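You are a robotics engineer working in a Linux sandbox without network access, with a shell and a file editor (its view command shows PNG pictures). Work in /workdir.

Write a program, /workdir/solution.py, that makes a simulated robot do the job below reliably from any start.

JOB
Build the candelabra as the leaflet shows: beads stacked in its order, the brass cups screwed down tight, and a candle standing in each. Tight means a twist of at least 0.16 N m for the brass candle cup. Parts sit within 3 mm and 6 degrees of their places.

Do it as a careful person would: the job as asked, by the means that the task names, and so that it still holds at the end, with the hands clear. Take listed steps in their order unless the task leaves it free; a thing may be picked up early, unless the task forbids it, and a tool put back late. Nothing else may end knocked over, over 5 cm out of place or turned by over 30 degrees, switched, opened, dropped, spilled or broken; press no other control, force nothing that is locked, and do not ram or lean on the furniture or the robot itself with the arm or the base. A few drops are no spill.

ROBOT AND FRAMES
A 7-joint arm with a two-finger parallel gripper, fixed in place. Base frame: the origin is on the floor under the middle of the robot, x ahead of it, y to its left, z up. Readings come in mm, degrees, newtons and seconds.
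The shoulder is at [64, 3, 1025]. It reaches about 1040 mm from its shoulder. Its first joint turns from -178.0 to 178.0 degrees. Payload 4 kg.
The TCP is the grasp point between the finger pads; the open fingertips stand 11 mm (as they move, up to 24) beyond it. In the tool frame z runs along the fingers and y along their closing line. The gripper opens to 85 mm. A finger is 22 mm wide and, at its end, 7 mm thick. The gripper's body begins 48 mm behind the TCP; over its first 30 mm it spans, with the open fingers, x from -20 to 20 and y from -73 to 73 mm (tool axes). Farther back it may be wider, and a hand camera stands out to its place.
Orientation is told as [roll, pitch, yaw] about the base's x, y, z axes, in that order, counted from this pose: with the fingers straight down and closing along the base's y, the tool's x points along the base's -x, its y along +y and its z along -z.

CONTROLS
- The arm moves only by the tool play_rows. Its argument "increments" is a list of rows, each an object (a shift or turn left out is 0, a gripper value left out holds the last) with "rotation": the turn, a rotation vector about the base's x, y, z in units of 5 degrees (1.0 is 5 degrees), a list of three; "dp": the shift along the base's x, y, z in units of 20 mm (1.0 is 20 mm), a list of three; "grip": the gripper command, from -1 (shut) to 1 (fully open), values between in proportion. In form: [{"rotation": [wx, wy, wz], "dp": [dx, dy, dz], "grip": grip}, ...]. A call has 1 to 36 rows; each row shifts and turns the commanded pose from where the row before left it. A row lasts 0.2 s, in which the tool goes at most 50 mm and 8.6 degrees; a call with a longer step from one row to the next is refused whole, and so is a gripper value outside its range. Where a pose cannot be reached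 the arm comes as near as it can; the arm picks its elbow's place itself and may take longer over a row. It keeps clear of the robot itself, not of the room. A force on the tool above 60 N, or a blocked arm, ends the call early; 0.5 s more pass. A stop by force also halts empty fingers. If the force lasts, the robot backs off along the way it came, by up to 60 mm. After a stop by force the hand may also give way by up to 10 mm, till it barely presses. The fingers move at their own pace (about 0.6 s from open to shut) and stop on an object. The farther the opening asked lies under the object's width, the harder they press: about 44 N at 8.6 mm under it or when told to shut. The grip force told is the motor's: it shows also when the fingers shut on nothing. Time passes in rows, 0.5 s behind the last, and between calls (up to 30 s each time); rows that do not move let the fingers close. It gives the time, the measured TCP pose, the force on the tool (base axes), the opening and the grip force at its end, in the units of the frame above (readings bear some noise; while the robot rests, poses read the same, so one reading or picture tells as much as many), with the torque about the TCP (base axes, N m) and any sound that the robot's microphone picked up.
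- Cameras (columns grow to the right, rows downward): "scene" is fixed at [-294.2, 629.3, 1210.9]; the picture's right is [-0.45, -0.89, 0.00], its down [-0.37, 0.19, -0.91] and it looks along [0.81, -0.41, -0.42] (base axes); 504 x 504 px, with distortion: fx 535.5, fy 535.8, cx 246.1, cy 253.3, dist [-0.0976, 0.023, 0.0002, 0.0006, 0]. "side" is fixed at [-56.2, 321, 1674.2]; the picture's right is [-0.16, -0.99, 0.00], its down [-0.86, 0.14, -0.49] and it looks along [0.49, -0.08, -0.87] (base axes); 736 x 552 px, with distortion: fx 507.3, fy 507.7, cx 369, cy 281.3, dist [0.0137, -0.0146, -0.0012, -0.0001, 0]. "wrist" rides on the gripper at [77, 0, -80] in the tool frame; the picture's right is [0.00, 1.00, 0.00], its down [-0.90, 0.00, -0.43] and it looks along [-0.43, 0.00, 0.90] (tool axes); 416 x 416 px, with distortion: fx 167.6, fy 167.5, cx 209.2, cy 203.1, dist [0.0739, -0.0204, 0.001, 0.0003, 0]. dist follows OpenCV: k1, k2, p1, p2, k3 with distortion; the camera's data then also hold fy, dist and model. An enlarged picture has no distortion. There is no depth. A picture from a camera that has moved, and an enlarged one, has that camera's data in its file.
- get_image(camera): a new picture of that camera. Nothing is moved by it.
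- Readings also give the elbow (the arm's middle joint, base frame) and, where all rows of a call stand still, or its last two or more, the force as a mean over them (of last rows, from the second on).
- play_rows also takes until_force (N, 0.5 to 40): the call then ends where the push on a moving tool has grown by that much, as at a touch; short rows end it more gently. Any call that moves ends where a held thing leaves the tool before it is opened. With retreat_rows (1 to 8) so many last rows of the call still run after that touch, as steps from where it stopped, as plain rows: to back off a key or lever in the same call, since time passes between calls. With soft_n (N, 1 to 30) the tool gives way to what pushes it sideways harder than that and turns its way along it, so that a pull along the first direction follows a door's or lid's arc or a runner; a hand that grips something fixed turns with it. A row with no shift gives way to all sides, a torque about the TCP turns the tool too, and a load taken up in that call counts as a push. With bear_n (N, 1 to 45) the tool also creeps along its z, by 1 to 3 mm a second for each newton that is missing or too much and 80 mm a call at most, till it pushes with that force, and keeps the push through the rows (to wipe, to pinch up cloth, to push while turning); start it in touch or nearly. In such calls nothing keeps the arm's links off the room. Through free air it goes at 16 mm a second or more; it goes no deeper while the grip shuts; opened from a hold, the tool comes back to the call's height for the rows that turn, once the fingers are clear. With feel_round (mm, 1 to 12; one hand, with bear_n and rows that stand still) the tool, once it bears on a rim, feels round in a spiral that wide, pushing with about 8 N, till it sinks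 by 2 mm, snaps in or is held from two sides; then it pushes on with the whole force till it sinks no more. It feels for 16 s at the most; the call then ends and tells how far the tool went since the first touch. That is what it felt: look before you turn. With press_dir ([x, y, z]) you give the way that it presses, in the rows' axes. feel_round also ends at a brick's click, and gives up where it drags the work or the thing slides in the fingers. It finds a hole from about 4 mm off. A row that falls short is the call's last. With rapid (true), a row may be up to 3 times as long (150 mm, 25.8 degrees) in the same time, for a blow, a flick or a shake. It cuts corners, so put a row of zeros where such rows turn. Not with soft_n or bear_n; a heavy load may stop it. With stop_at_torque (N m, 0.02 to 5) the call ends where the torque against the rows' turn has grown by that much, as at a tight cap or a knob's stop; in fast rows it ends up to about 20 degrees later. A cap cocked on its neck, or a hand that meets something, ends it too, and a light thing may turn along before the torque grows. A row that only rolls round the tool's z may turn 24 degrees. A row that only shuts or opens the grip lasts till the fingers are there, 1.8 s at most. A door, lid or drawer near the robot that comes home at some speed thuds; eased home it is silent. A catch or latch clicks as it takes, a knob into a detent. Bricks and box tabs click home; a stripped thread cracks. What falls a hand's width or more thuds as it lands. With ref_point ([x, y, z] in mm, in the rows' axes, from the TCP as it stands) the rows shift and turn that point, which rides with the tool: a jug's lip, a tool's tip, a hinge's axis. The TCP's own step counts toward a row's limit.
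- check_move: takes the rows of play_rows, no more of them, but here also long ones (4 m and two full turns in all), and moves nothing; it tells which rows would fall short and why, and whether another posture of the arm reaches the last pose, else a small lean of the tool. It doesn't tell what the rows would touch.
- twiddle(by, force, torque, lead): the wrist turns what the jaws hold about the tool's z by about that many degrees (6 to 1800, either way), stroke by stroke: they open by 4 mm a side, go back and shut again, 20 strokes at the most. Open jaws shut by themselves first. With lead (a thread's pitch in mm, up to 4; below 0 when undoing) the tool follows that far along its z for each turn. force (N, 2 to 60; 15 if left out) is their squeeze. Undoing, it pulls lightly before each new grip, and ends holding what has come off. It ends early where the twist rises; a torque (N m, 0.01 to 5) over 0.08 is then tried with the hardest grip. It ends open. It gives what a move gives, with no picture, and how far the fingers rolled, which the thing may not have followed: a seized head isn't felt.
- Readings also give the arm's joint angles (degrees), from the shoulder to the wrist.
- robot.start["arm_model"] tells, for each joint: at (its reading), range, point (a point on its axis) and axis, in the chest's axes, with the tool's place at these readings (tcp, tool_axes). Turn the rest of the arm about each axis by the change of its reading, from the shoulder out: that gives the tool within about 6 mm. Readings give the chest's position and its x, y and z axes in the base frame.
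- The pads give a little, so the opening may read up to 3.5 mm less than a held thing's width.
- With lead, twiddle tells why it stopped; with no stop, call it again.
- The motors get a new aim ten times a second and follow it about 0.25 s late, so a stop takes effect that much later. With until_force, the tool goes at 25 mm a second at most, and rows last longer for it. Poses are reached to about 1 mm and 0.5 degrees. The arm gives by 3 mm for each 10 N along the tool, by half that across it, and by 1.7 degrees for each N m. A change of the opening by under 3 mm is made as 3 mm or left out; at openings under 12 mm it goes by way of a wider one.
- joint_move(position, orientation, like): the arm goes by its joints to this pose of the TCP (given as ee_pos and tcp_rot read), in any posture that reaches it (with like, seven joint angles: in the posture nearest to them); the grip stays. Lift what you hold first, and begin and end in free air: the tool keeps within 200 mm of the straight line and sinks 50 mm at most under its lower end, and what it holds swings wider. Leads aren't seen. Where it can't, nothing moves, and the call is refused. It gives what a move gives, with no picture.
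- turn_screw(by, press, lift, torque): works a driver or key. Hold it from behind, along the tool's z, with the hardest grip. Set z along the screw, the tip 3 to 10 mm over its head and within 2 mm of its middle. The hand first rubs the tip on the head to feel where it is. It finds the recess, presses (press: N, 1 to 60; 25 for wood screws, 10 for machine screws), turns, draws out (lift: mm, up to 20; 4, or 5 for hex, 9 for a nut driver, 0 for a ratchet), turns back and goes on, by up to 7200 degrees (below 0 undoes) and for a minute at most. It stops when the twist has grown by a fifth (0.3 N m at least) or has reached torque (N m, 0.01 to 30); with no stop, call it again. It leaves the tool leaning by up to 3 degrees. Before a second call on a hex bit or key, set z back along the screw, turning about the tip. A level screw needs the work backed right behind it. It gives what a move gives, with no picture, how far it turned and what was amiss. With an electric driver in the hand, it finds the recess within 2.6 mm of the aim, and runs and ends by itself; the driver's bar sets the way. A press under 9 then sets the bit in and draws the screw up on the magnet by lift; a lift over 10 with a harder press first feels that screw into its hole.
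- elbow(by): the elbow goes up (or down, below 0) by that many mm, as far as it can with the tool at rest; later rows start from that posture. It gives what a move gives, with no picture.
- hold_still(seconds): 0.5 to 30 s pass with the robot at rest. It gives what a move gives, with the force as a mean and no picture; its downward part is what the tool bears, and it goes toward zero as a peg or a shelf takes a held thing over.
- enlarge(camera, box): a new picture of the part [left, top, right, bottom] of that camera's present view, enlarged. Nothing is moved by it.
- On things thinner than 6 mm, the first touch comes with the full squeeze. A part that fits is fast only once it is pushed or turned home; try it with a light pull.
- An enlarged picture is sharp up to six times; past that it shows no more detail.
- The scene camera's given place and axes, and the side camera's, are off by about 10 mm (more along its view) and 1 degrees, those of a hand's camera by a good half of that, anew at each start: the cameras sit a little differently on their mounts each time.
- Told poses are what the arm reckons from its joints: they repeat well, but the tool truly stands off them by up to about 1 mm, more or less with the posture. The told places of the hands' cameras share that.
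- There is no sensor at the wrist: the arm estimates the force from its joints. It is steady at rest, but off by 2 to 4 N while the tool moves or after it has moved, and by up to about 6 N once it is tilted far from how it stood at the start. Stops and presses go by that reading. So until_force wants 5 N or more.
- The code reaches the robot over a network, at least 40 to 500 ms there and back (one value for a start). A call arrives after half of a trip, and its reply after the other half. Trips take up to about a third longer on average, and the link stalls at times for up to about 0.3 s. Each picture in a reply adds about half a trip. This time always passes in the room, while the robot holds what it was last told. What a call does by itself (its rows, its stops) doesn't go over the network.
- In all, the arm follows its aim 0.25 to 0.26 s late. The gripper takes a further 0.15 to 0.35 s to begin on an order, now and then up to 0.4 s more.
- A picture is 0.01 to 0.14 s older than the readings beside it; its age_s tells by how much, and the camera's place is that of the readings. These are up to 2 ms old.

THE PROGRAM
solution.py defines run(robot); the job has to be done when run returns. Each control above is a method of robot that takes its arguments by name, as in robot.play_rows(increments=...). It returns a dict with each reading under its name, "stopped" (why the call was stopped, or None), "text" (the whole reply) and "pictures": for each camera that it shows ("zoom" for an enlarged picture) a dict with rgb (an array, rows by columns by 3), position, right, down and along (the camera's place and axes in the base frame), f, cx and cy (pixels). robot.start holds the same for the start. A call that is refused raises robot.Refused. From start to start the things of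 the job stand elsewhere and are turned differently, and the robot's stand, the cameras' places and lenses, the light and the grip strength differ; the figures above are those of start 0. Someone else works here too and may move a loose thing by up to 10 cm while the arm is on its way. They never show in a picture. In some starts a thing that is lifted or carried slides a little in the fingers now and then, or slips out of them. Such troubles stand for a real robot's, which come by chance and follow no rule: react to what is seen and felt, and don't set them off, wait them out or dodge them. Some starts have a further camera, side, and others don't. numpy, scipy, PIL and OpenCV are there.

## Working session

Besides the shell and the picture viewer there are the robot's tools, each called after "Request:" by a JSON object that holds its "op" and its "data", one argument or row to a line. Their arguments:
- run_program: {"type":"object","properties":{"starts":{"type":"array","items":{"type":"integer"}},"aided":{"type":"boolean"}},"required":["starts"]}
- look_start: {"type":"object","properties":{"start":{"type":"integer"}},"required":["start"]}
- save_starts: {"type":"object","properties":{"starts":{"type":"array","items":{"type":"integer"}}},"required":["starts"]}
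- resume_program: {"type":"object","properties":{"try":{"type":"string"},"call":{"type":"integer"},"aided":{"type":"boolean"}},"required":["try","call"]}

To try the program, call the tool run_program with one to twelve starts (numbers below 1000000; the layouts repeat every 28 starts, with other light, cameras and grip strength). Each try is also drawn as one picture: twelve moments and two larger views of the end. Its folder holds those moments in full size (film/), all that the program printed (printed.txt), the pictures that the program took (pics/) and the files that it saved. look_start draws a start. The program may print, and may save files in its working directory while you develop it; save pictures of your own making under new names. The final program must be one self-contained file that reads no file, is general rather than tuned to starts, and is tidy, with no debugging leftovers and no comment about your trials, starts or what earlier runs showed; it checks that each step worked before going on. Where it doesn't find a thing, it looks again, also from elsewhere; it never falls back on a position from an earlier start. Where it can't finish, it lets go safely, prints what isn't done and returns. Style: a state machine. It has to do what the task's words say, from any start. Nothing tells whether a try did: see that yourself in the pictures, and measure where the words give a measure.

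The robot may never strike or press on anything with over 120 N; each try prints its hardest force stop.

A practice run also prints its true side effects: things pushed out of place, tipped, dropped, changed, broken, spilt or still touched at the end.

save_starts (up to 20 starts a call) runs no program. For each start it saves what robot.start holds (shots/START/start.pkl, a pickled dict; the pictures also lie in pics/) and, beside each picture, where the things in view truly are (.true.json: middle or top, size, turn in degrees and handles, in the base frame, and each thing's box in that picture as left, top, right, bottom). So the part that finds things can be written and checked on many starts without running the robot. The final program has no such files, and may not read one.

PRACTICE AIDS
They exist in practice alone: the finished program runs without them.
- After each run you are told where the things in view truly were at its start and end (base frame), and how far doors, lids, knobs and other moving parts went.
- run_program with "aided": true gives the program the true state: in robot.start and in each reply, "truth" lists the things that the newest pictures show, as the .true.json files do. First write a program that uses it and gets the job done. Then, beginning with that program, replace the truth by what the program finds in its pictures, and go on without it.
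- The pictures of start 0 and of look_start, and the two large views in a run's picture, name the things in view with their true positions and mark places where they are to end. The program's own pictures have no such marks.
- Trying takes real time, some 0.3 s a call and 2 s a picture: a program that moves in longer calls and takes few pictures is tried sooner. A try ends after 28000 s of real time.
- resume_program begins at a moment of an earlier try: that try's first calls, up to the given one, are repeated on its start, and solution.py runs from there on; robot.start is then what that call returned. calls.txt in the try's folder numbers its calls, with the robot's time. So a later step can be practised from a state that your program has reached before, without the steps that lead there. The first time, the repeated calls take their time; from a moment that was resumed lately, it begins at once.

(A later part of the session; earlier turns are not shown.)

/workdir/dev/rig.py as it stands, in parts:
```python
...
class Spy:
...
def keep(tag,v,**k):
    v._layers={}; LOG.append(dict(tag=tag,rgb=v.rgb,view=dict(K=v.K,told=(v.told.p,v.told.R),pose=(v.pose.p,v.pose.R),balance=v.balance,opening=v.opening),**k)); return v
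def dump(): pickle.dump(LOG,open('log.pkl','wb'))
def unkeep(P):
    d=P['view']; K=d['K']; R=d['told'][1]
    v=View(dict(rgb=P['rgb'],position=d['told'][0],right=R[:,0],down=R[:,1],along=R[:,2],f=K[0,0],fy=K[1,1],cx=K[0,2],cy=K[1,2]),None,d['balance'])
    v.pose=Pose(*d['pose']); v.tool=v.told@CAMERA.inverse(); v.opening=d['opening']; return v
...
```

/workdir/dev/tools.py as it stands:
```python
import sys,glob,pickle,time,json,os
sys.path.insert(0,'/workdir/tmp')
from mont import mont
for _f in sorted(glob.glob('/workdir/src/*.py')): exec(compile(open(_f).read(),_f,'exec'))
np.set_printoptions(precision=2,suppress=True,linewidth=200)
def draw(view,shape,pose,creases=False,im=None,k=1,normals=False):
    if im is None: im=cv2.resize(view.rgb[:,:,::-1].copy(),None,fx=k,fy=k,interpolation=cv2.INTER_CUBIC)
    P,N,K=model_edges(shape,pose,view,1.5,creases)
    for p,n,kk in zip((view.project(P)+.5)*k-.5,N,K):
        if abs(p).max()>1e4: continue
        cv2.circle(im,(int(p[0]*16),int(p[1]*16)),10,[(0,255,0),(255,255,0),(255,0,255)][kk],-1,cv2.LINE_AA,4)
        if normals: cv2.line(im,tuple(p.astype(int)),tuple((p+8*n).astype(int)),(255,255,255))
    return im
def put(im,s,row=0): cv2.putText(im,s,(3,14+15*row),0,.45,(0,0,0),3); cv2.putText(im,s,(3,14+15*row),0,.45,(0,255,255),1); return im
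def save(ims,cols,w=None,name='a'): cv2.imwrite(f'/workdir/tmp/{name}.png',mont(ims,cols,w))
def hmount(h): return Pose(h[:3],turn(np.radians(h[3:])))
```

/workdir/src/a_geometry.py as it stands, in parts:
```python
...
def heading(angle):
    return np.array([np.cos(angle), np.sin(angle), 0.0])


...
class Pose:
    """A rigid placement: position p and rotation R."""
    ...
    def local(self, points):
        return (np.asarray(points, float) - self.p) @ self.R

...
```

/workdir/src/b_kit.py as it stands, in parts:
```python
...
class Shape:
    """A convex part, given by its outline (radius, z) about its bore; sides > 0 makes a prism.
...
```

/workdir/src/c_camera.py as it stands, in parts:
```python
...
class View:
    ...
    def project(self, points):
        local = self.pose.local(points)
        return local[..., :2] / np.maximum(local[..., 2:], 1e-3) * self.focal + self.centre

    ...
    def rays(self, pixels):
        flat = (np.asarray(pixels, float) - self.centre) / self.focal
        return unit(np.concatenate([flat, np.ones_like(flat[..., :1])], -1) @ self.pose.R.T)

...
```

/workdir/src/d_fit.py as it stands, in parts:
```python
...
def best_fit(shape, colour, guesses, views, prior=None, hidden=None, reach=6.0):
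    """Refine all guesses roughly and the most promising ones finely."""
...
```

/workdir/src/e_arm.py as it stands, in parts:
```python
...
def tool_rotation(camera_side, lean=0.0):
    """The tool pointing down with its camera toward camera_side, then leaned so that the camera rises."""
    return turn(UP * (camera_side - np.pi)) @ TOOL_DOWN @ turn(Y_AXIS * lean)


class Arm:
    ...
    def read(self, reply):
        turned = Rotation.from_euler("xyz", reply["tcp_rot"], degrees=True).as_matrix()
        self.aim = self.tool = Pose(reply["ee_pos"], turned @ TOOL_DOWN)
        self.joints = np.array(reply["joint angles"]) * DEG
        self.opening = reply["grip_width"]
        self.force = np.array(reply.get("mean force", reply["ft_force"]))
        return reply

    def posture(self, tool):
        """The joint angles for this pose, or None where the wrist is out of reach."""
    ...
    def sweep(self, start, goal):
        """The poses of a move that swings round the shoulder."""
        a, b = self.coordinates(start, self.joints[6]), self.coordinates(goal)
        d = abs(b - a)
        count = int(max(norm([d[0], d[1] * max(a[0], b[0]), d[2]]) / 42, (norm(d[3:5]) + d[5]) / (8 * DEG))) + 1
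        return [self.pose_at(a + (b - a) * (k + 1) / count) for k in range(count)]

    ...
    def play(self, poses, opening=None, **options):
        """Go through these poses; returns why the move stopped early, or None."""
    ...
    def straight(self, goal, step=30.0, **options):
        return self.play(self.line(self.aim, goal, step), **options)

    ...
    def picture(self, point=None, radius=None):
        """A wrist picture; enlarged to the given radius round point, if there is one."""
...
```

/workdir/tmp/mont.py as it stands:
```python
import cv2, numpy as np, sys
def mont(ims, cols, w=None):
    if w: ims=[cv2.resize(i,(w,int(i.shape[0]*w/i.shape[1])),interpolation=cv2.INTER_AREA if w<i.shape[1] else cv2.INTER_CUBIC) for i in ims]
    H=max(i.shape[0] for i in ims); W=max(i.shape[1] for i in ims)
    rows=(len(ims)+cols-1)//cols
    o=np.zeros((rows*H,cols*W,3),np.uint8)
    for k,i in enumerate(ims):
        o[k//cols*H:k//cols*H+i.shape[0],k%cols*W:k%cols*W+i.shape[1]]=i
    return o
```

View /workdir/tmp/a.png

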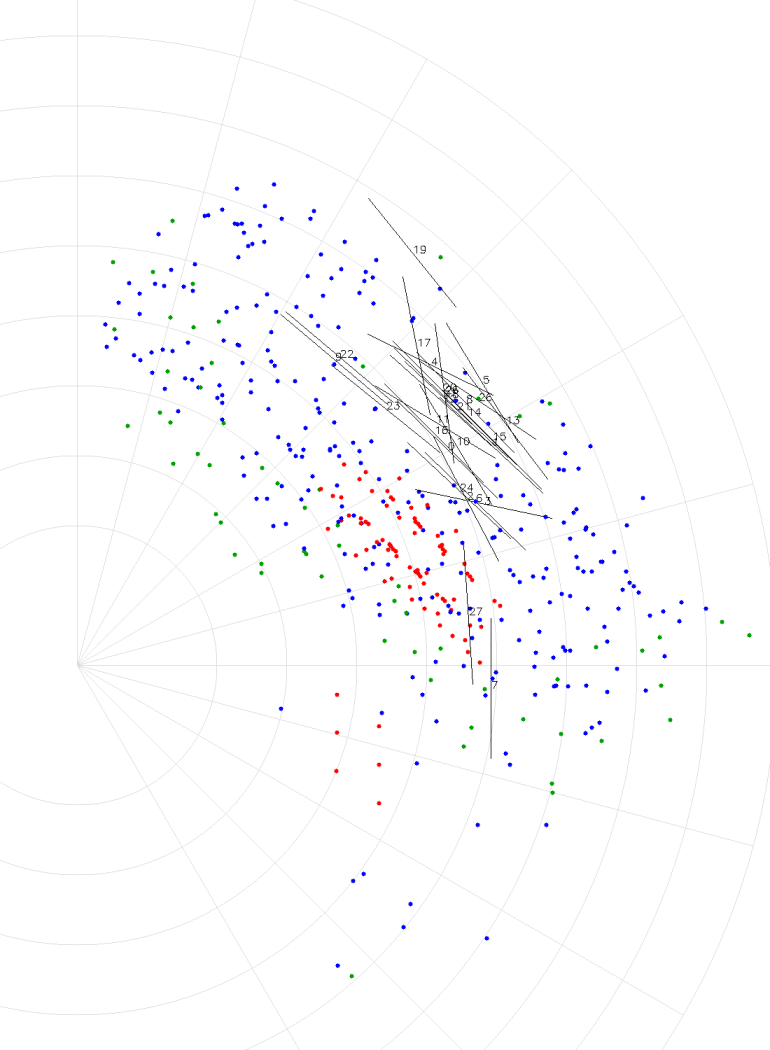

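View /workdir/tmp/b.png

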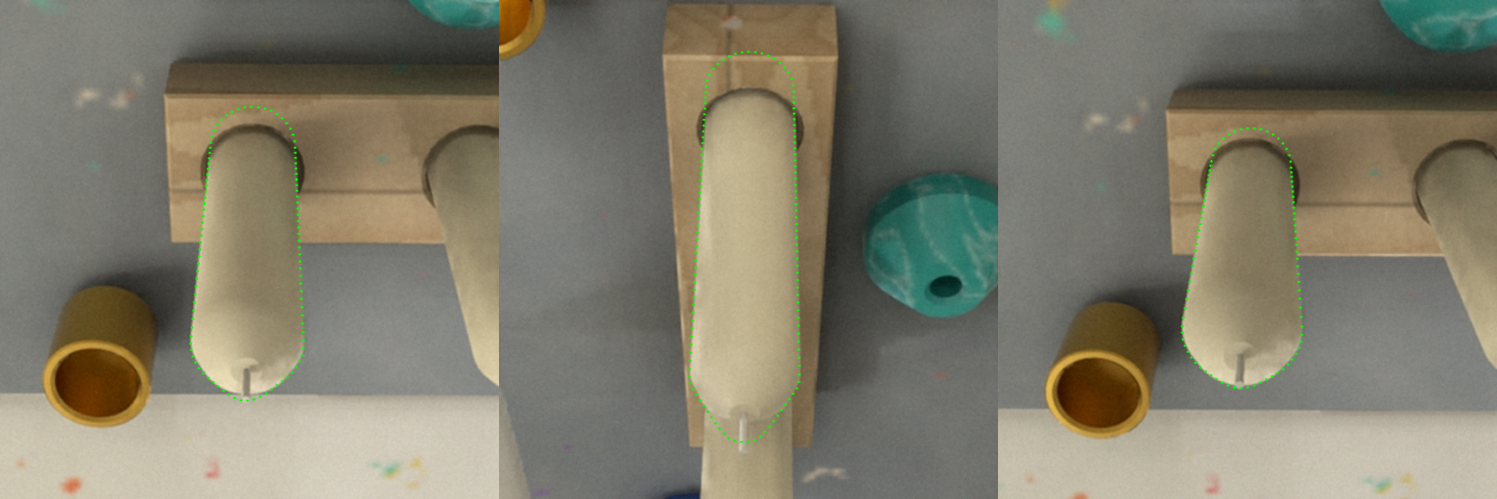

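```bash
cd /workdir; cat > dev/t4.py <<'E'
from rig import *
L=pickle.load(open('/workdir/runs/013_start7/log.pkl','rb'))
V=[unkeep(P) for P in L[1:4]]
def tri(V,px):
    A=np.zeros((3,3));b=np.zeros(3)
    for v,p in zip(V,px):
        d=v.rays(np.array(p,float)); M=np.eye(3)-np.outer(d,d); A+=M; b+=M@v.pose.p
    X=np.linalg.solve(A,b); print(X,[v.project(X)-p for v,p in zip(V,px)])
tri(V,[(205,305),(205,341),(201,293)]); tri(V,[(205,332),(205,375),(201,320)])
s=Shape([(10,-52),(11,-50.5),(11,42),(8.6,47),(3.3,52)],(0,0))
ims=[draw(v,s,Pose([491.2,-86.9,805]),k=1.2) for v in V]
for i in (4,5,9):
    v=unkeep(L[i]); g=v.tool@Pose([0,0,30.9],TOOL_DOWN) if i<9 else Pose([651.5,67.7,915])
    f=best_fit(s,'wax',[g],[v]); print(v.tool.local(f.pose.p),f.pose.p,f.pose.axis,f.support); ims.append(draw(v,s,g,k=1.2))
save(ims,3)
E
cd dev; python t4.py; cd ..
cat > solution.py <<'E'
import sys; sys.path.insert(0,'/workdir/dev')
from rig import *
def run(robot):
    A=Arm(Spy(robot))
    try: main(A)
    finally: dump()
def main(A):
    print(A.joints/DEG)
    A.straight(Pose([*A.tool.p[:2],max(A.tool.p[2],1090)],A.tool.R))
    first=True
    for az in (-40,5,50):
        g=Pose(A.shoulder+400*heading(az*DEG)+[0,0,190],tool_rotation(az*DEG,35*DEG)); print(A.posture(g)/DEG)
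        if first: A.read(A.robot.joint_move(position=g.p.tolist(),orientation=Rotation.from_matrix(g.R@TOOL_DOWN).as_euler('xyz',degrees=True).tolist(),like=(A.posture(g)/DEG).tolist()))
        else: A.play(A.sweep(A.aim,g))
        first=False; print(A.joints/DEG)
        keep('over',A.picture())
E
```

```text
[491.58 -86.83 856.11] [array([-0.51,  0.27]), array([ 0.1 , -0.09]), array([ 0.61, -0.16])]
[491.45 -86.99 866.03] [array([-0.52, -0.37]), array([-1.07,  0.84]), array([ 0.03, -1.06])]
[-0.47  0.42 31.  ] [490.21 -87.41 845.18] [-0.02 -0.01  1.  ] 0.781717433521697
[ 3.99  0.17 29.62] [651.54  71.52 942.25] [-0.01  0.06  1.  ] 0.9121383514915378
[ 1.19  0.33 92.2 ] [652.    68.89 919.09] [-0.    0.03  1.  ] 0.8671440339325746
```

View /workdir/tmp/a.png

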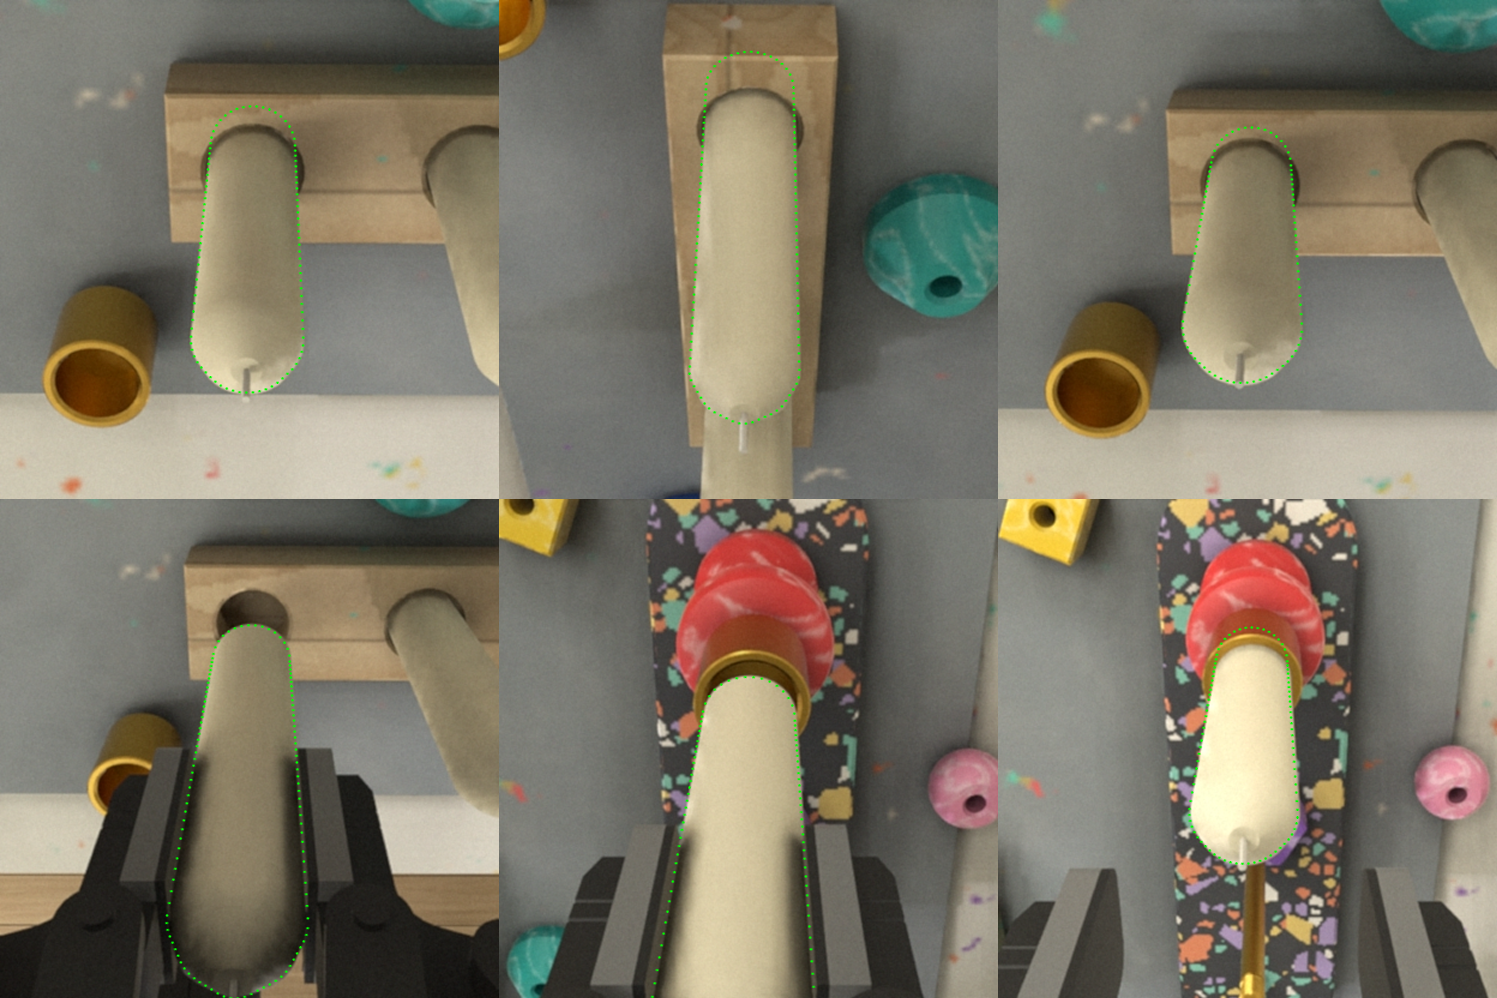

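Request:
{"op": "run_program", "data": {
  "starts": [0,7]
}}

```text
start 0: the program crashed; ended at 1 s after 2 calls; force stops 0; side effects: none; picture: runs/015_start0/film.png
truly, at the start (base frame, mm): candelabra base middle [589.0, 308.0, 827.0], turned -44.0 degrees; teal cone bead middle [831.0, -5.0, 761.0], turned 44.0 degrees; yellow ball bead middle [711.0, 127.0, 763.0], turned -119.0 degrees; red disc bead middle [331.0, 238.0, 757.0], turned 126.0 degrees; purple hexagon bead middle [466.0, 203.0, 759.0], turned 43.0 degrees; pink ball bead middle [448.0, 107.0, 763.0], turned 27.0 degrees; green cube bead middle [623.0, -89.0, 758.0], turned -35.0 degrees; orange disc bead middle [483.0, 517.0, 757.0], turned 65.0 degrees; blue ball bead middle [548.0, 248.0, 763.0], turned -45.0 degrees; red cone bead middle [757.0, 21.0, 761.0], turned -162.0 degrees; yellow cube bead middle [423.0, 553.0, 762.0], turned 94.0 degrees; blue disc bead middle [732.0, 289.0, 757.0], turned 176.0 degrees; white hexagon bead middle [193.0, 497.0, 755.0], turned 150.0 degrees; candle middle [516.0, 156.0, 805.0], turned -44.0 degrees; candle middle [555.0, 117.0, 805.0], turned -44.0 degrees; candle middle [594.0, 79.0, 805.0], turned -44.0 degrees
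truly, at the end (base frame, mm): candelabra base middle [589.0, 308.0, 827.0], turned -44.0 degrees; teal cone bead middle [831.0, -5.0, 761.0], turned 44.0 degrees; yellow ball bead middle [711.0, 127.0, 763.0], turned -119.0 degrees; red disc bead middle [331.0, 238.0, 757.0], turned 126.0 degrees; purple hexagon bead middle [466.0, 203.0, 759.0], turned 43.0 degrees; pink ball bead middle [448.0, 107.0, 763.0], turned 27.0 degrees; green cube bead middle [623.0, -89.0, 758.0], turned -35.0 degrees; orange disc bead middle [483.0, 517.0, 757.0], turned 65.0 degrees; blue ball bead middle [548.0, 248.0, 763.0], turned -45.0 degrees; red cone bead middle [757.0, 21.0, 761.0], turned -162.0 degrees; yellow cube bead middle [423.0, 553.0, 762.0], turned 94.0 degrees; blue disc bead middle [732.0, 289.0, 757.0], turned 176.0 degrees; white hexagon bead middle [193.0, 497.0, 755.0], turned 150.0 degrees; candle middle [516.0, 156.0, 805.0], turned -44.0 degrees; candle middle [555.0, 117.0, 805.0], turned -44.0 degrees; candle middle [594.0, 79.0, 805.0], turned -44.0 degrees
[124.9 -42.   78.1  84.   42.1 102.5 140.3]
#1 play_rows t=0.8 p=[458.8, -22.2, 1104.0] r=[-0.1, 0.0, 0.0] F=[0.1, 0.0, 0.1] M=[-0.03, 0.04, 0.01] w=85.3 g=0.1 {'mean force': [-0.11, -0.05, -0.07]} {}
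[-40.   -12.4    0.    96.47  -0.    60.93   0.  ]
Traceback (most recent call last):
  File "solution.py", line 5, in run
    try: main(A)
         ~~~~^^^
  File "solution.py", line 13, in main
    if first: A.read(A.robot.joint_move(position=g.p.tolist(),orientation=Rotation.from_matrix(g.R@TOOL_DOWN).as_euler('xyz',degrees=True).tolist(),like=(A.posture(g)/DEG).tolist()))
                     ~~~~~~~~~~~~~~~~~~^^^^^^^^^^^^^^^^^^^^^^^^^^^^^^^^^^^^^^^^^^^^^^^^^^^^^^^^^^^^^^^^^^^^^^^^^^^^^^^^^^^^^^^^^^^^^^^^^^^^^^^^^^^^^^^^^^^^^^^^^^^^^^^^^^^^^^^^^^^^^^
  File "/workdir/dev/rig.py", line 9, in g
    r=f(**k); s.n+=1; s.last=r
Refused: it found no way there; nothing moved

start 7: the program crashed; ended at 2 s after 2 calls; force stops 0; side effects: none; picture: runs/015_start7/film.png
truly, at the start (base frame, mm): candelabra base middle [651.0, -33.0, 827.0], turned -90.0 degrees; teal cone bead middle [545.0, -140.0, 761.0], turned -175.0 degrees; yellow ball bead middle [730.0, -228.0, 763.0], turned 18.0 degrees; red disc bead middle [581.0, 189.0, 757.0], turned -50.0 degrees; purple hexagon bead middle [645.0, -390.0, 759.0], turned 71.0 degrees; pink ball bead middle [744.0, -29.0, 763.0], turned -91.0 degrees; green cube bead middle [432.0, -429.0, 762.0], turned -14.0 degrees; orange disc bead middle [658.0, 266.0, 757.0], turned 86.0 degrees; blue ball bead middle [653.0, 182.0, 763.0], turned -155.0 degrees; red cone bead middle [526.0, -374.0, 761.0], turned 100.0 degrees; yellow cube bead middle [567.0, 97.0, 762.0], turned 158.0 degrees; blue disc bead middle [469.0, -298.0, 757.0], turned 107.0 degrees; white hexagon bead middle [633.0, 381.0, 755.0], turned -73.0 degrees; candle middle [491.0, -87.0, 805.0], turned -90.0 degrees; candle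 middle [491.0, -142.0, 805.0], turned -90.0 degrees; candle middle [491.0, -197.0, 805.0], turned -90.0 degrees
truly, at the end (base frame, mm): candelabra base middle [651.0, -33.0, 827.0], turned -90.0 degrees; teal cone bead middle [545.0, -140.0, 761.0], turned -175.0 degrees; yellow ball bead middle [730.0, -228.0, 763.0], turned 18.0 degrees; red disc bead middle [581.0, 189.0, 757.0], turned -50.0 degrees; purple hexagon bead middle [645.0, -390.0, 759.0], turned 71.0 degrees; pink ball bead middle [744.0, -29.0, 763.0], turned -91.0 degrees; green cube bead middle [432.0, -429.0, 762.0], turned -14.0 degrees; orange disc bead middle [658.0, 266.0, 757.0], turned 86.0 degrees; blue ball bead middle [653.0, 182.0, 763.0], turned -155.0 degrees; red cone bead middle [526.0, -374.0, 761.0], turned 100.0 degrees; yellow cube bead middle [567.0, 97.0, 762.0], turned 158.0 degrees; blue disc bead middle [469.0, -298.0, 757.0], turned 107.0 degrees; white hexagon bead middle [633.0, 381.0, 755.0], turned -73.0 degrees; candle middle [491.0, -87.0, 805.0], turned -90.0 degrees; candle middle [491.0, -142.0, 805.0], turned -90.0 degrees; candle middle [491.0, -197.0, 805.0], turned -90.0 degrees
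[ -41.4   16.2    3.2   93.1   -1.    70.7 -135.2]
#1 play_rows t=1.3 p=[359.5, -285.9, 1090.2] r=[-0.1, -0.1, 0.0] F=[-0.5, -0.7, 0.1] M=[0.16, 0.0, 0.04] w=85.1 g=0.0 {} {}
[-40.   -12.4    0.    96.45  -0.    60.94  -0.  ]
Traceback (most recent call last):
  File "solution.py", line 5, in run
    try: main(A)
         ~~~~^^^
  File "solution.py", line 13, in main
    if first: A.read(A.robot.joint_move(position=g.p.tolist(),orientation=Rotation.from_matrix(g.R@TOOL_DOWN).as_euler('xyz',degrees=True).tolist(),like=(A.posture(g)/DEG).tolist()))
                     ~~~~~~~~~~~~~~~~~~^^^^^^^^^^^^^^^^^^^^^^^^^^^^^^^^^^^^^^^^^^^^^^^^^^^^^^^^^^^^^^^^^^^^^^^^^^^^^^^^^^^^^^^^^^^^^^^^^^^^^^^^^^^^^^^^^^^^^^^^^^^^^^^^^^^^^^^^^^^^^^
  File "/workdir/dev/rig.py", line 9, in g
    r=f(**k); s.n+=1; s.last=r
Refused: it found no way there; nothing moved
```

```bash
cd /workdir; sed -i 's/^CANDLE = .*/CANDLE = Shape([(10, -52), (11, -50.5), (11, 42), (8.6, 47), (3.3, 51.5)], (-50, 42), flips=False)/' src/b_kit.py
cat > solution.py <<'E'
import sys; sys.path.insert(0,'/workdir/dev')
from rig import *
def run(robot):
    A=Arm(Spy(robot))
    try: main(A)
    finally: dump()
def jm(A,g,like=True):
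    e=Rotation.from_matrix(g.R@TOOL_DOWN).as_euler('xyz',degrees=True)
    try:
        A.read(A.robot.joint_move(position=g.p.tolist(),orientation=e.tolist(),**({'like':(A.posture(g)/DEG).tolist()} if like else {}))); print('ok',A.joints/DEG,A.posture(g)/DEG)
    except A.robot.Refused as x: print('refused',x,g.p,e)
def main(A):
    print(A.joints/DEG)
    A.straight(Pose([*A.tool.p[:2],max(A.tool.p[2],1090)],A.tool.R))
    az=-40
    g=Pose(A.shoulder+400*heading(az*DEG)+[0,0,190],tool_rotation(az*DEG,35*DEG))
    jm(A,g,False); jm(A,g)
    jm(A,Pose(A.tool.p,tool_rotation(az*DEG)))
    jm(A,g)
    A.play(A.sweep(A.aim,g)); print(A.joints/DEG)
    keep('over',A.picture())
    jm(A,g)
    jm(A,Pose(A.shoulder+400*heading(0)+[0,0,190],tool_rotation(0,35*DEG)))
E
```

```text
(no output)
```

Request:
{"op": "run_program", "data": {
  "starts": [7],
  "aided": true
}}

```text
start 7: the program ran to its end; ended at 18 s after 9 calls; force stops 0; side effects: none; picture: runs/016_start7/film.png
truly, at the start (base frame, mm): candelabra base middle [651.0, -33.0, 827.0], turned -90.0 degrees; teal cone bead middle [545.0, -140.0, 761.0], turned -175.0 degrees; yellow ball bead middle [730.0, -228.0, 763.0], turned 18.0 degrees; red disc bead middle [581.0, 189.0, 757.0], turned -50.0 degrees; purple hexagon bead middle [645.0, -390.0, 759.0], turned 71.0 degrees; pink ball bead middle [744.0, -29.0, 763.0], turned -91.0 degrees; green cube bead middle [432.0, -429.0, 762.0], turned -14.0 degrees; orange disc bead middle [658.0, 266.0, 757.0], turned 86.0 degrees; blue ball bead middle [653.0, 182.0, 763.0], turned -155.0 degrees; red cone bead middle [526.0, -374.0, 761.0], turned 100.0 degrees; yellow cube bead middle [567.0, 97.0, 762.0], turned 158.0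 degrees; blue disc bead middle [469.0, -298.0, 757.0], turned 107.0 degrees; white hexagon bead middle [633.0, 381.0, 755.0], turned -73.0 degrees; candle middle [491.0, -87.0, 805.0], turned -90.0 degrees; candle middle [491.0, -142.0, 805.0], turned -90.0 degrees; candle middle [491.0, -197.0, 805.0], turned -90.0 degrees
truly, at the end (base frame, mm): candelabra base middle [651.0, -33.0, 827.0], turned -90.0 degrees; teal cone bead middle [545.0, -140.0, 761.0], turned -175.0 degrees; yellow ball bead middle [730.0, -228.0, 763.0], turned 18.0 degrees; red disc bead middle [581.0, 189.0, 757.0], turned -50.0 degrees; purple hexagon bead middle [645.0, -390.0, 759.0], turned 71.0 degrees; pink ball bead middle [744.0, -29.0, 763.0], turned -91.0 degrees; green cube bead middle [432.0, -429.0, 762.0], turned -14.0 degrees; orange disc bead middle [658.0, 266.0, 757.0], turned 86.0 degrees; blue ball bead middle [653.0, 182.0, 763.0], turned -155.0 degrees; red cone bead middle [526.0, -374.0, 761.0], turned 100.0 degrees; yellow cube bead middle [567.0, 97.0, 762.0], turned 158.0 degrees; blue disc bead middle [469.0, -298.0, 757.0], turned 107.0 degrees; white hexagon bead middle [633.0, 381.0, 755.0], turned -73.0 degrees; candle middle [491.0, -87.0, 805.0], turned -90.0 degrees; candle middle [491.0, -142.0, 805.0], turned -90.0 degrees; candle middle [491.0, -197.0, 805.0], turned -90.0 degrees
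[ -41.4   16.2    3.2   93.1   -1.    70.7 -135.2]
#1 play_rows t=1.3 p=[359.5, -285.9, 1090.2] r=[-0.1, -0.1, 0.0] F=[-0.5, -0.7, 0.1] M=[0.16, 0.0, 0.04] w=85.1 g=0.0 {} {}
#2 joint_move t=7.0 p=[365.9, -257.7, 1214.9] r=[-0.3, 35.0, 139.8] F=[-1.4, 0.0, 1.2] M=[0.37, 0.08, 0.2] w=85.1 g=0.0 {} {'position': [366.41777724759123, -257.21504387461573, 1214.8], 'orientation': [0.0, 34.999999999999986, 140.00000000000003]}
ok [ 48.5 -30.6  44.9  97.5  44.9  77.7 -42. ] [-40.   -12.4    0.    96.45  -0.    60.94  -0.  ]
refused it found no way there; nothing moved [ 366.42 -257.22 1214.8 ] [  0.  35. 140.]
#3 joint_move t=12.2 p=[366.0, -258.1, 1214.3] r=[0.2, -0.1, 140.0] F=[-1.1, 1.2, 1.2] M=[-0.07, -0.08, 0.12] w=85.1 g=0.1 {} {'position': [365.9, -257.7, 1214.9], 'orientation': [0.0, 0.0, 140.00000000000003], 'like': [-40.100907546212234, 13.573250957102498, 0.0, 59.687117154414224, -0.0, 106.73963188848327, 0.10090754621223719]}
ok [-37.2  13.6   4.4  59.7  -0.9 106.8   1.2] [-40.1   13.57   0.    59.69  -0.   106.74   0.1 ]
refused it found no way there; nothing moved [ 366.42 -257.22 1214.8 ] [  0.  35. 140.]
#4 play_rows t=14.9 p=[366.7, -256.8, 1215.5] r=[-0.2, 35.0, 139.8] F=[-1.9, -0.2, 0.6] M=[0.3, -0.09, 0.18] w=85.1 g=0.1 {} {}
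[-32.3 -12.6   5.8  96.5   2.4  61.1  -2.4]
refused it found no way there; nothing moved [ 366.42 -257.22 1214.8 ] [  0.  35. 140.]
#6 joint_move t=18.1 p=[460.3, -0.1, 1214.4] r=[0.3, 35.0, -179.8] F=[-2.3, -0.2, 0.8] M=[0.26, -0.21, 0.16] w=85.1 g=0.1 {} {'position': [460.0, -0.1, 1214.8], 'orientation': [0.0, 35.000000000000014, -179.99999999999997], 'like': [-5.600473714536949e-15, -12.395788239067764, 0.0, 96.45213764564167, -4.604076790147458e-15, 60.94365059342611, 7.98381171023341e-15]}
ok [ -0.7 -12.3  -0.4  96.4  -0.1  60.9   0.4] [ -0.   -12.4    0.    96.45  -0.    60.94   0.  ]
```

```bash
cd /workdir; cat > solution.py <<'E'
import sys; sys.path.insert(0,'/workdir/dev')
from rig import *
def run(robot):
    A=Arm(Spy(robot)); A.robot.quiet=True
    try: main(A)
    finally: dump()
def jm(A,g,like=True):
    e=Rotation.from_matrix(g.R@TOOL_DOWN).as_euler('xyz',degrees=True)
    try:
        A.read(A.robot.joint_move(position=g.p.tolist(),orientation=e.tolist(),like=(A.posture(g)/DEG).tolist())); return True
    except A.robot.Refused as x: print('refused',g.p,e)
def main(A):
    print(A.joints/DEG,A.tool.p)
    A.straight(Pose([*A.tool.p[:2],max(A.tool.p[2],1090)],A.tool.R))
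    ok=False
    for az in (-40,5,50):
        g=Pose(A.shoulder+500*heading(az*DEG)+[0,0,190],tool_rotation(az*DEG,25*DEG))
        if not ok: ok=jm(A,g)
        else: A.play(A.sweep(A.aim,g))
        keep('over',A.picture())
    print(A.joints/DEG)
E
```

```text
(no output)
```

Request:
{"op": "run_program", "data": {
  "starts": [0,7,5,19,9,27],
  "aided": true
}}

```text
start 0: the program ran to its end; ended at 16 s after 7 calls; force stops 0; side effects: none; picture: runs/017_start0/film.png
truly, at the start (base frame, mm): candelabra base middle [589.0, 308.0, 827.0], turned -44.0 degrees; teal cone bead middle [831.0, -5.0, 761.0], turned 44.0 degrees; yellow ball bead middle [711.0, 127.0, 763.0], turned -119.0 degrees; red disc bead middle [331.0, 238.0, 757.0], turned 126.0 degrees; purple hexagon bead middle [466.0, 203.0, 759.0], turned 43.0 degrees; pink ball bead middle [448.0, 107.0, 763.0], turned 27.0 degrees; green cube bead middle [623.0, -89.0, 758.0], turned -35.0 degrees; orange disc bead middle [483.0, 517.0, 757.0], turned 65.0 degrees; blue ball bead middle [548.0, 248.0, 763.0], turned -45.0 degrees; red cone bead middle [757.0, 21.0, 761.0], turned -162.0 degrees; yellow cube bead middle [423.0, 553.0, 762.0], turned 94.0 degrees; blue disc bead middle [732.0, 289.0, 757.0], turned 176.0 degrees; white hexagon bead middle [193.0, 497.0, 755.0], turned 150.0 degrees; candle middle [516.0, 156.0, 805.0], turned -44.0 degrees; candle middle [555.0, 117.0, 805.0], turned -44.0 degrees; candle middle [594.0, 79.0, 805.0], turned -44.0 degrees
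truly, at the end (base frame, mm): candelabra base middle [589.0, 308.0, 827.0], turned -44.0 degrees; teal cone bead middle [831.0, -5.0, 761.0], turned 44.0 degrees; yellow ball bead middle [711.0, 127.0, 763.0], turned -119.0 degrees; red disc bead middle [331.0, 238.0, 757.0], turned 126.0 degrees; purple hexagon bead middle [466.0, 203.0, 759.0], turned 43.0 degrees; pink ball bead middle [448.0, 107.0, 763.0], turned 27.0 degrees; green cube bead middle [623.0, -89.0, 758.0], turned -35.0 degrees; orange disc bead middle [483.0, 517.0, 757.0], turned 65.0 degrees; blue ball bead middle [548.0, 248.0, 763.0], turned -45.0 degrees; red cone bead middle [757.0, 21.0, 761.0], turned -162.0 degrees; yellow cube bead middle [423.0, 553.0, 762.0], turned 94.0 degrees; blue disc bead middle [732.0, 289.0, 757.0], turned 176.0 degrees; white hexagon bead middle [193.0, 497.0, 755.0], turned 150.0 degrees; candle middle [516.0, 156.0, 805.0], turned -44.0 degrees; candle middle [555.0, 117.0, 805.0], turned -44.0 degrees; candle middle [594.0, 79.0, 805.0], turned -44.0 degrees
[124.9 -42.   78.1  84.   42.1 102.5 140.3] [ 458.8  -22.2 1104. ]
[ 20.4  10.8 -38.4  71.3  10.2  75.2  -7.4]

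start 7: the program ran to its end; ended at 17 s after 7 calls; force stops 0; side effects: none; picture: runs/017_start7/film.png
truly, at the start (base frame, mm): candelabra base middle [651.0, -33.0, 827.0], turned -90.0 degrees; teal cone bead middle [545.0, -140.0, 761.0], turned -175.0 degrees; yellow ball bead middle [730.0, -228.0, 763.0], turned 18.0 degrees; red disc bead middle [581.0, 189.0, 757.0], turned -50.0 degrees; purple hexagon bead middle [645.0, -390.0, 759.0], turned 71.0 degrees; pink ball bead middle [744.0, -29.0, 763.0], turned -91.0 degrees; green cube bead middle [432.0, -429.0, 762.0], turned -14.0 degrees; orange disc bead middle [658.0, 266.0, 757.0], turned 86.0 degrees; blue ball bead middle [653.0, 182.0, 763.0], turned -155.0 degrees; red cone bead middle [526.0, -374.0, 761.0], turned 100.0 degrees; yellow cube bead middle [567.0, 97.0, 762.0], turned 158.0 degrees; blue disc bead middle [469.0, -298.0, 757.0], turned 107.0 degrees; white hexagon bead middle [633.0, 381.0, 755.0], turned -73.0 degrees; candle middle [491.0, -87.0, 805.0], turned -90.0 degrees; candle middle [491.0, -142.0, 805.0], turned -90.0 degrees; candle middle [491.0, -197.0, 805.0], turned -90.0 degrees
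truly, at the end (base frame, mm): candelabra base middle [651.0, -33.0, 827.0], turned -90.0 degrees; teal cone bead middle [545.0, -140.0, 761.0], turned -175.0 degrees; yellow ball bead middle [730.0, -228.0, 763.0], turned 18.0 degrees; red disc bead middle [581.0, 189.0, 757.0], turned -50.0 degrees; purple hexagon bead middle [645.0, -390.0, 759.0], turned 71.0 degrees; pink ball bead middle [744.0, -29.0, 763.0], turned -91.0 degrees; green cube bead middle [432.0, -429.0, 762.0], turned -14.0 degrees; orange disc bead middle [658.0, 266.0, 757.0], turned 86.0 degrees; blue ball bead middle [653.0, 182.0, 763.0], turned -155.0 degrees; red cone bead middle [526.0, -374.0, 761.0], turned 100.0 degrees; yellow cube bead middle [567.0, 97.0, 762.0], turned 158.0 degrees; blue disc bead middle [469.0, -298.0, 757.0], turned 107.0 degrees; white hexagon bead middle [633.0, 381.0, 755.0], turned -73.0 degrees; candle middle [491.0, -87.0, 805.0], turned -90.0 degrees; candle middle [491.0, -142.0, 805.0], turned -90.0 degrees; candle middle [491.0, -197.0, 805.0], turned -90.0 degrees
[ -41.4   16.2    3.2   93.1   -1.    70.7 -135.2] [ 360.  -286.3 1015.4]
[ 20.2  11.  -38.4  71.2  10.   75.4  -6.7]

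start 5: the program ran to its end; ended at 17 s after 7 calls; force stops 0; side effects: none; picture: runs/017_start5/film.png
truly, at the start (base frame, mm): candelabra base middle [639.0, 403.0, 827.0], turned 121.0 degrees; teal cone bead middle [642.0, -34.0, 757.0], turned 113.0 degrees; yellow ball bead middle [806.0, -82.0, 763.0], turned -114.0 degrees; red disc bead middle [385.0, 225.0, 753.0], turned 27.0 degrees; purple hexagon bead middle [617.0, 221.0, 759.0], turned -160.0 degrees; pink ball bead middle [484.0, 169.0, 763.0], turned -145.0 degrees; green cube bead middle [894.0, -29.0, 757.0], turned -105.0 degrees; orange disc bead middle [337.0, 476.0, 757.0], turned -78.0 degrees; blue ball bead middle [238.0, 424.0, 763.0], turned -167.0 degrees; red cone bead middle [1020.0, 43.0, 752.0], turned 149.0 degrees; yellow cube bead middle [533.0, 233.0, 762.0], turned -80.0 degrees; blue disc bead middle [827.0, 162.0, 757.0], turned -116.0 degrees; white hexagon bead middle [482.0, 554.0, 759.0], turned -91.0 degrees; candle middle [578.0, 170.0, 805.0], turned -45.0 degrees; candle middle [617.0, 131.0, 805.0], turned -45.0 degrees; candle middle [656.0, 92.0, 805.0], turned -45.0 degrees
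truly, at the end (base frame, mm): candelabra base middle [639.0, 403.0, 827.0], turned 121.0 degrees; teal cone bead middle [642.0, -34.0, 757.0], turned 113.0 degrees; yellow ball bead middle [806.0, -82.0, 763.0], turned -114.0 degrees; red disc bead middle [385.0, 225.0, 753.0], turned 27.0 degrees; purple hexagon bead middle [617.0, 221.0, 759.0], turned -160.0 degrees; pink ball bead middle [484.0, 169.0, 763.0], turned -145.0 degrees; green cube bead middle [894.0, -29.0, 757.0], turned -105.0 degrees; orange disc bead middle [337.0, 476.0, 757.0], turned -78.0 degrees; blue ball bead middle [238.0, 424.0, 763.0], turned -167.0 degrees; red cone bead middle [1020.0, 43.0, 752.0], turned 149.0 degrees; yellow cube bead middle [533.0, 233.0, 762.0], turned -80.0 degrees; blue disc bead middle [827.0, 162.0, 757.0], turned -116.0 degrees; white hexagon bead middle [482.0, 554.0, 759.0], turned -91.0 degrees; candle middle [578.0, 170.0, 805.0], turned -45.0 degrees; candle middle [617.0, 131.0, 805.0], turned -45.0 degrees; candle middle [656.0, 92.0, 805.0], turned -45.0 degrees
[ 39.6  13.4   0.7  80.2  -0.2  86.3 141.1] [ 378.7  260.2 1104.7]
[ 21.3  11.1 -37.5  70.7  10.3  75.7  -7.5]

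start 19: the program ran to its end; ended at 15 s after 7 calls; force stops 0; side effects: none; picture: runs/017_start19/film.png
truly, at the start (base frame, mm): candelabra base middle [539.0, 589.0, 825.0], turned 129.0 degrees; teal cone bead middle [757.0, 303.0, 761.0], turned 20.0 degrees; yellow ball bead middle [786.0, 194.0, 763.0], turned 22.0 degrees; red disc bead middle [196.0, 449.0, 757.0], turned -7.0 degrees; purple hexagon bead middle [694.0, 194.0, 759.0], turned 6.0 degrees; pink ball bead middle [344.0, 505.0, 763.0], turned 8.0 degrees; green cube bead middle [660.0, 286.0, 762.0], turned -57.0 degrees; orange disc bead middle [247.0, 643.0, 757.0], turned -62.0 degrees; blue ball bead middle [308.0, 407.0, 763.0], turned 5.0 degrees; red cone bead middle [707.0, 78.0, 761.0], turned 96.0 degrees; yellow cube bead middle [113.0, 480.0, 755.0], turned 140.0 degrees; blue disc bead middle [457.0, 438.0, 757.0], turned -138.0 degrees; white hexagon bead middle [269.0, 346.0, 756.0], turned -59.0 degrees; candle middle [472.0, 276.0, 805.0], turned -45.0 degrees; candle middle [511.0, 237.0, 805.0], turned -45.0 degrees; candle middle [550.0, 198.0, 805.0], turned -45.0 degrees
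truly, at the end (base frame, mm): candelabra base middle [539.0, 589.0, 825.0], turned 129.0 degrees; teal cone bead middle [757.0, 303.0, 761.0], turned 20.0 degrees; yellow ball bead middle [786.0, 194.0, 763.0], turned 22.0 degrees; red disc bead middle [196.0, 449.0, 757.0], turned -7.0 degrees; purple hexagon bead middle [694.0, 194.0, 759.0], turned 6.0 degrees; pink ball bead middle [344.0, 505.0, 763.0], turned 8.0 degrees; green cube bead middle [660.0, 286.0, 762.0], turned -57.0 degrees; orange disc bead middle [247.0, 643.0, 757.0], turned -62.0 degrees; blue ball bead middle [308.0, 407.0, 763.0], turned 5.0 degrees; red cone bead middle [707.0, 78.0, 761.0], turned 96.0 degrees; yellow cube bead middle [113.0, 480.0, 755.0], turned 140.0 degrees; blue disc bead middle [457.0, 438.0, 757.0], turned -138.0 degrees; white hexagon bead middle [269.0, 346.0, 756.0], turned -59.0 degrees; candle middle [472.0, 276.0, 805.0], turned -45.0 degrees; candle middle [511.0, 237.0, 805.0], turned -45.0 degrees; candle middle [550.0, 198.0, 805.0], turned -45.0 degrees
[-32.2  25.  -64.4  90.5  22.9  79.  145.3] [ 452.5   80.9 1041.3]
[ 20.9  11.1 -37.6  70.7   9.8  75.8  -7.2]

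start 9: the program ran to its end; ended at 17 s after 7 calls; force stops 0; side effects: none; picture: runs/017_start9/film.png
truly, at the start (base frame, mm): candelabra base middle [428.0, 436.0, 827.0], turned 140.0 degrees; teal cone bead middle [764.0, 99.0, 761.0], turned 155.0 degrees; yellow ball bead middle [656.0, 183.0, 763.0], turned -14.0 degrees; red disc bead middle [296.0, 297.0, 757.0], turned -148.0 degrees; purple hexagon bead middle [697.0, 243.0, 759.0], turned 43.0 degrees; pink ball bead middle [408.0, 587.0, 763.0], turned 177.0 degrees; green cube bead middle [769.0, 218.0, 762.0], turned 110.0 degrees; orange disc bead middle [288.0, 681.0, 757.0], turned -165.0 degrees; blue ball bead middle [470.0, 549.0, 763.0], turned 156.0 degrees; red cone bead middle [658.0, -10.0, 761.0], turned -133.0 degrees; yellow cube bead middle [352.0, 256.0, 762.0], turned 3.0 degrees; blue disc bead middle [608.0, 132.0, 757.0], turned -89.0 degrees; white hexagon bead middle [150.0, 436.0, 759.0], turned -103.0 degrees; candle middle [425.0, 242.0, 805.0], turned -44.0 degrees; candle middle [465.0, 203.0, 805.0], turned -44.0 degrees; candle middle [504.0, 165.0, 805.0], turned -44.0 degrees
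truly, at the end (base frame, mm): candelabra base middle [428.0, 436.0, 827.0], turned 140.0 degrees; teal cone bead middle [764.0, 99.0, 761.0], turned 155.0 degrees; yellow ball bead middle [656.0, 183.0, 763.0], turned -14.0 degrees; red disc bead middle [296.0, 297.0, 757.0], turned -148.0 degrees; purple hexagon bead middle [697.0, 243.0, 759.0], turned 43.0 degrees; pink ball bead middle [408.0, 587.0, 763.0], turned 177.0 degrees; green cube bead middle [769.0, 218.0, 762.0], turned 110.0 degrees; orange disc bead middle [288.0, 681.0, 757.0], turned -165.0 degrees; blue ball bead middle [470.0, 549.0, 763.0], turned 156.0 degrees; red cone bead middle [658.0, -10.0, 761.0], turned -133.0 degrees; yellow cube bead middle [352.0, 256.0, 762.0], turned 3.0 degrees; blue disc bead middle [608.0, 132.0, 757.0], turned -89.0 degrees; white hexagon bead middle [150.0, 436.0, 759.0], turned -103.0 degrees; candle middle [425.0, 242.0, 805.0], turned -44.0 degrees; candle middle [465.0, 203.0, 805.0], turned -44.0 degrees; candle middle [504.0, 165.0, 805.0], turned -44.0 degrees
[91.  21.9 -1.8 84.4  0.7 73.7 87.2] [  41.3  458.2 1017.7]
[ 21.7  10.9 -36.4  70.8   9.4  75.5  -6.7]

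start 27: the program ran to its end; ended at 17 s after 7 calls; force stops 0; side effects: none; picture: runs/017_start27/film.png
truly, at the start (base frame, mm): candelabra base middle [619.0, 72.0, 827.0], turned 94.0 degrees; teal cone bead middle [454.0, -308.0, 761.0], turned 94.0 degrees; yellow ball bead middle [452.0, -444.0, 754.0], turned -139.0 degrees; red disc bead middle [346.0, 260.0, 756.0], turned -5.0 degrees; purple hexagon bead middle [632.0, -228.0, 759.0], turned 64.0 degrees; pink ball bead middle [441.0, 374.0, 763.0], turned 90.0 degrees; green cube bead middle [495.0, -68.0, 762.0], turned 72.0 degrees; orange disc bead middle [384.0, 167.0, 757.0], turned -179.0 degrees; blue ball bead middle [647.0, 345.0, 763.0], turned 70.0 degrees; red cone bead middle [536.0, -341.0, 761.0], turned -78.0 degrees; yellow cube bead middle [468.0, 427.0, 758.0], turned 93.0 degrees; blue disc bead middle [351.0, -62.0, 757.0], turned 59.0 degrees; white hexagon bead middle [492.0, 72.0, 759.0], turned -152.0 degrees; candle middle [431.0, -42.0, 805.0], turned -91.0 degrees; candle middle [431.0, -96.0, 805.0], turned -91.0 degrees; candle middle [430.0, -151.0, 805.0], turned -91.0 degrees
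truly, at the end (base frame, mm): candelabra base middle [619.0, 72.0, 827.0], turned 94.0 degrees; teal cone bead middle [454.0, -308.0, 761.0], turned 94.0 degrees; yellow ball bead middle [452.0, -444.0, 754.0], turned -139.0 degrees; red disc bead middle [346.0, 260.0, 756.0], turned -5.0 degrees; purple hexagon bead middle [632.0, -228.0, 759.0], turned 64.0 degrees; pink ball bead middle [441.0, 374.0, 763.0], turned 90.0 degrees; green cube bead middle [495.0, -68.0, 762.0], turned 72.0 degrees; orange disc bead middle [384.0, 167.0, 757.0], turned -179.0 degrees; blue ball bead middle [647.0, 345.0, 763.0], turned 70.0 degrees; red cone bead middle [536.0, -341.0, 761.0], turned -78.0 degrees; yellow cube bead middle [468.0, 427.0, 758.0], turned 93.0 degrees; blue disc bead middle [351.0, -62.0, 757.0], turned 59.0 degrees; white hexagon bead middle [492.0, 72.0, 759.0], turned -152.0 degrees; candle middle [431.0, -42.0, 805.0], turned -91.0 degrees; candle middle [431.0, -96.0, 805.0], turned -91.0 degrees; candle middle [430.0, -151.0, 805.0], turned -91.0 degrees
[125.4 -40.   79.9  96.7  39.4  91.2 132.6] [ 431.7   24.8 1052.9]
[ 20.3  10.9 -38.5  71.1  10.1  75.3  -7.3]
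```

```bash
cd /workdir; python - <<'E'
import sys,pickle,glob; sys.path.insert(0,'tmp')
from mont import *
ims=[]
for f in sorted(glob.glob('runs/017_*/log.pkl')):
    for P in pickle.load(open(f,'rb')):
        im=P['rgb'][:,:,::-1].copy(); cv2.putText(im,f[9:16],(3,14),0,.5,(0,255,0),1); ims.append(im)
cv2.imwrite('tmp/a.png',mont(ims,6,w=330))
E
```

```text
(no output)
```

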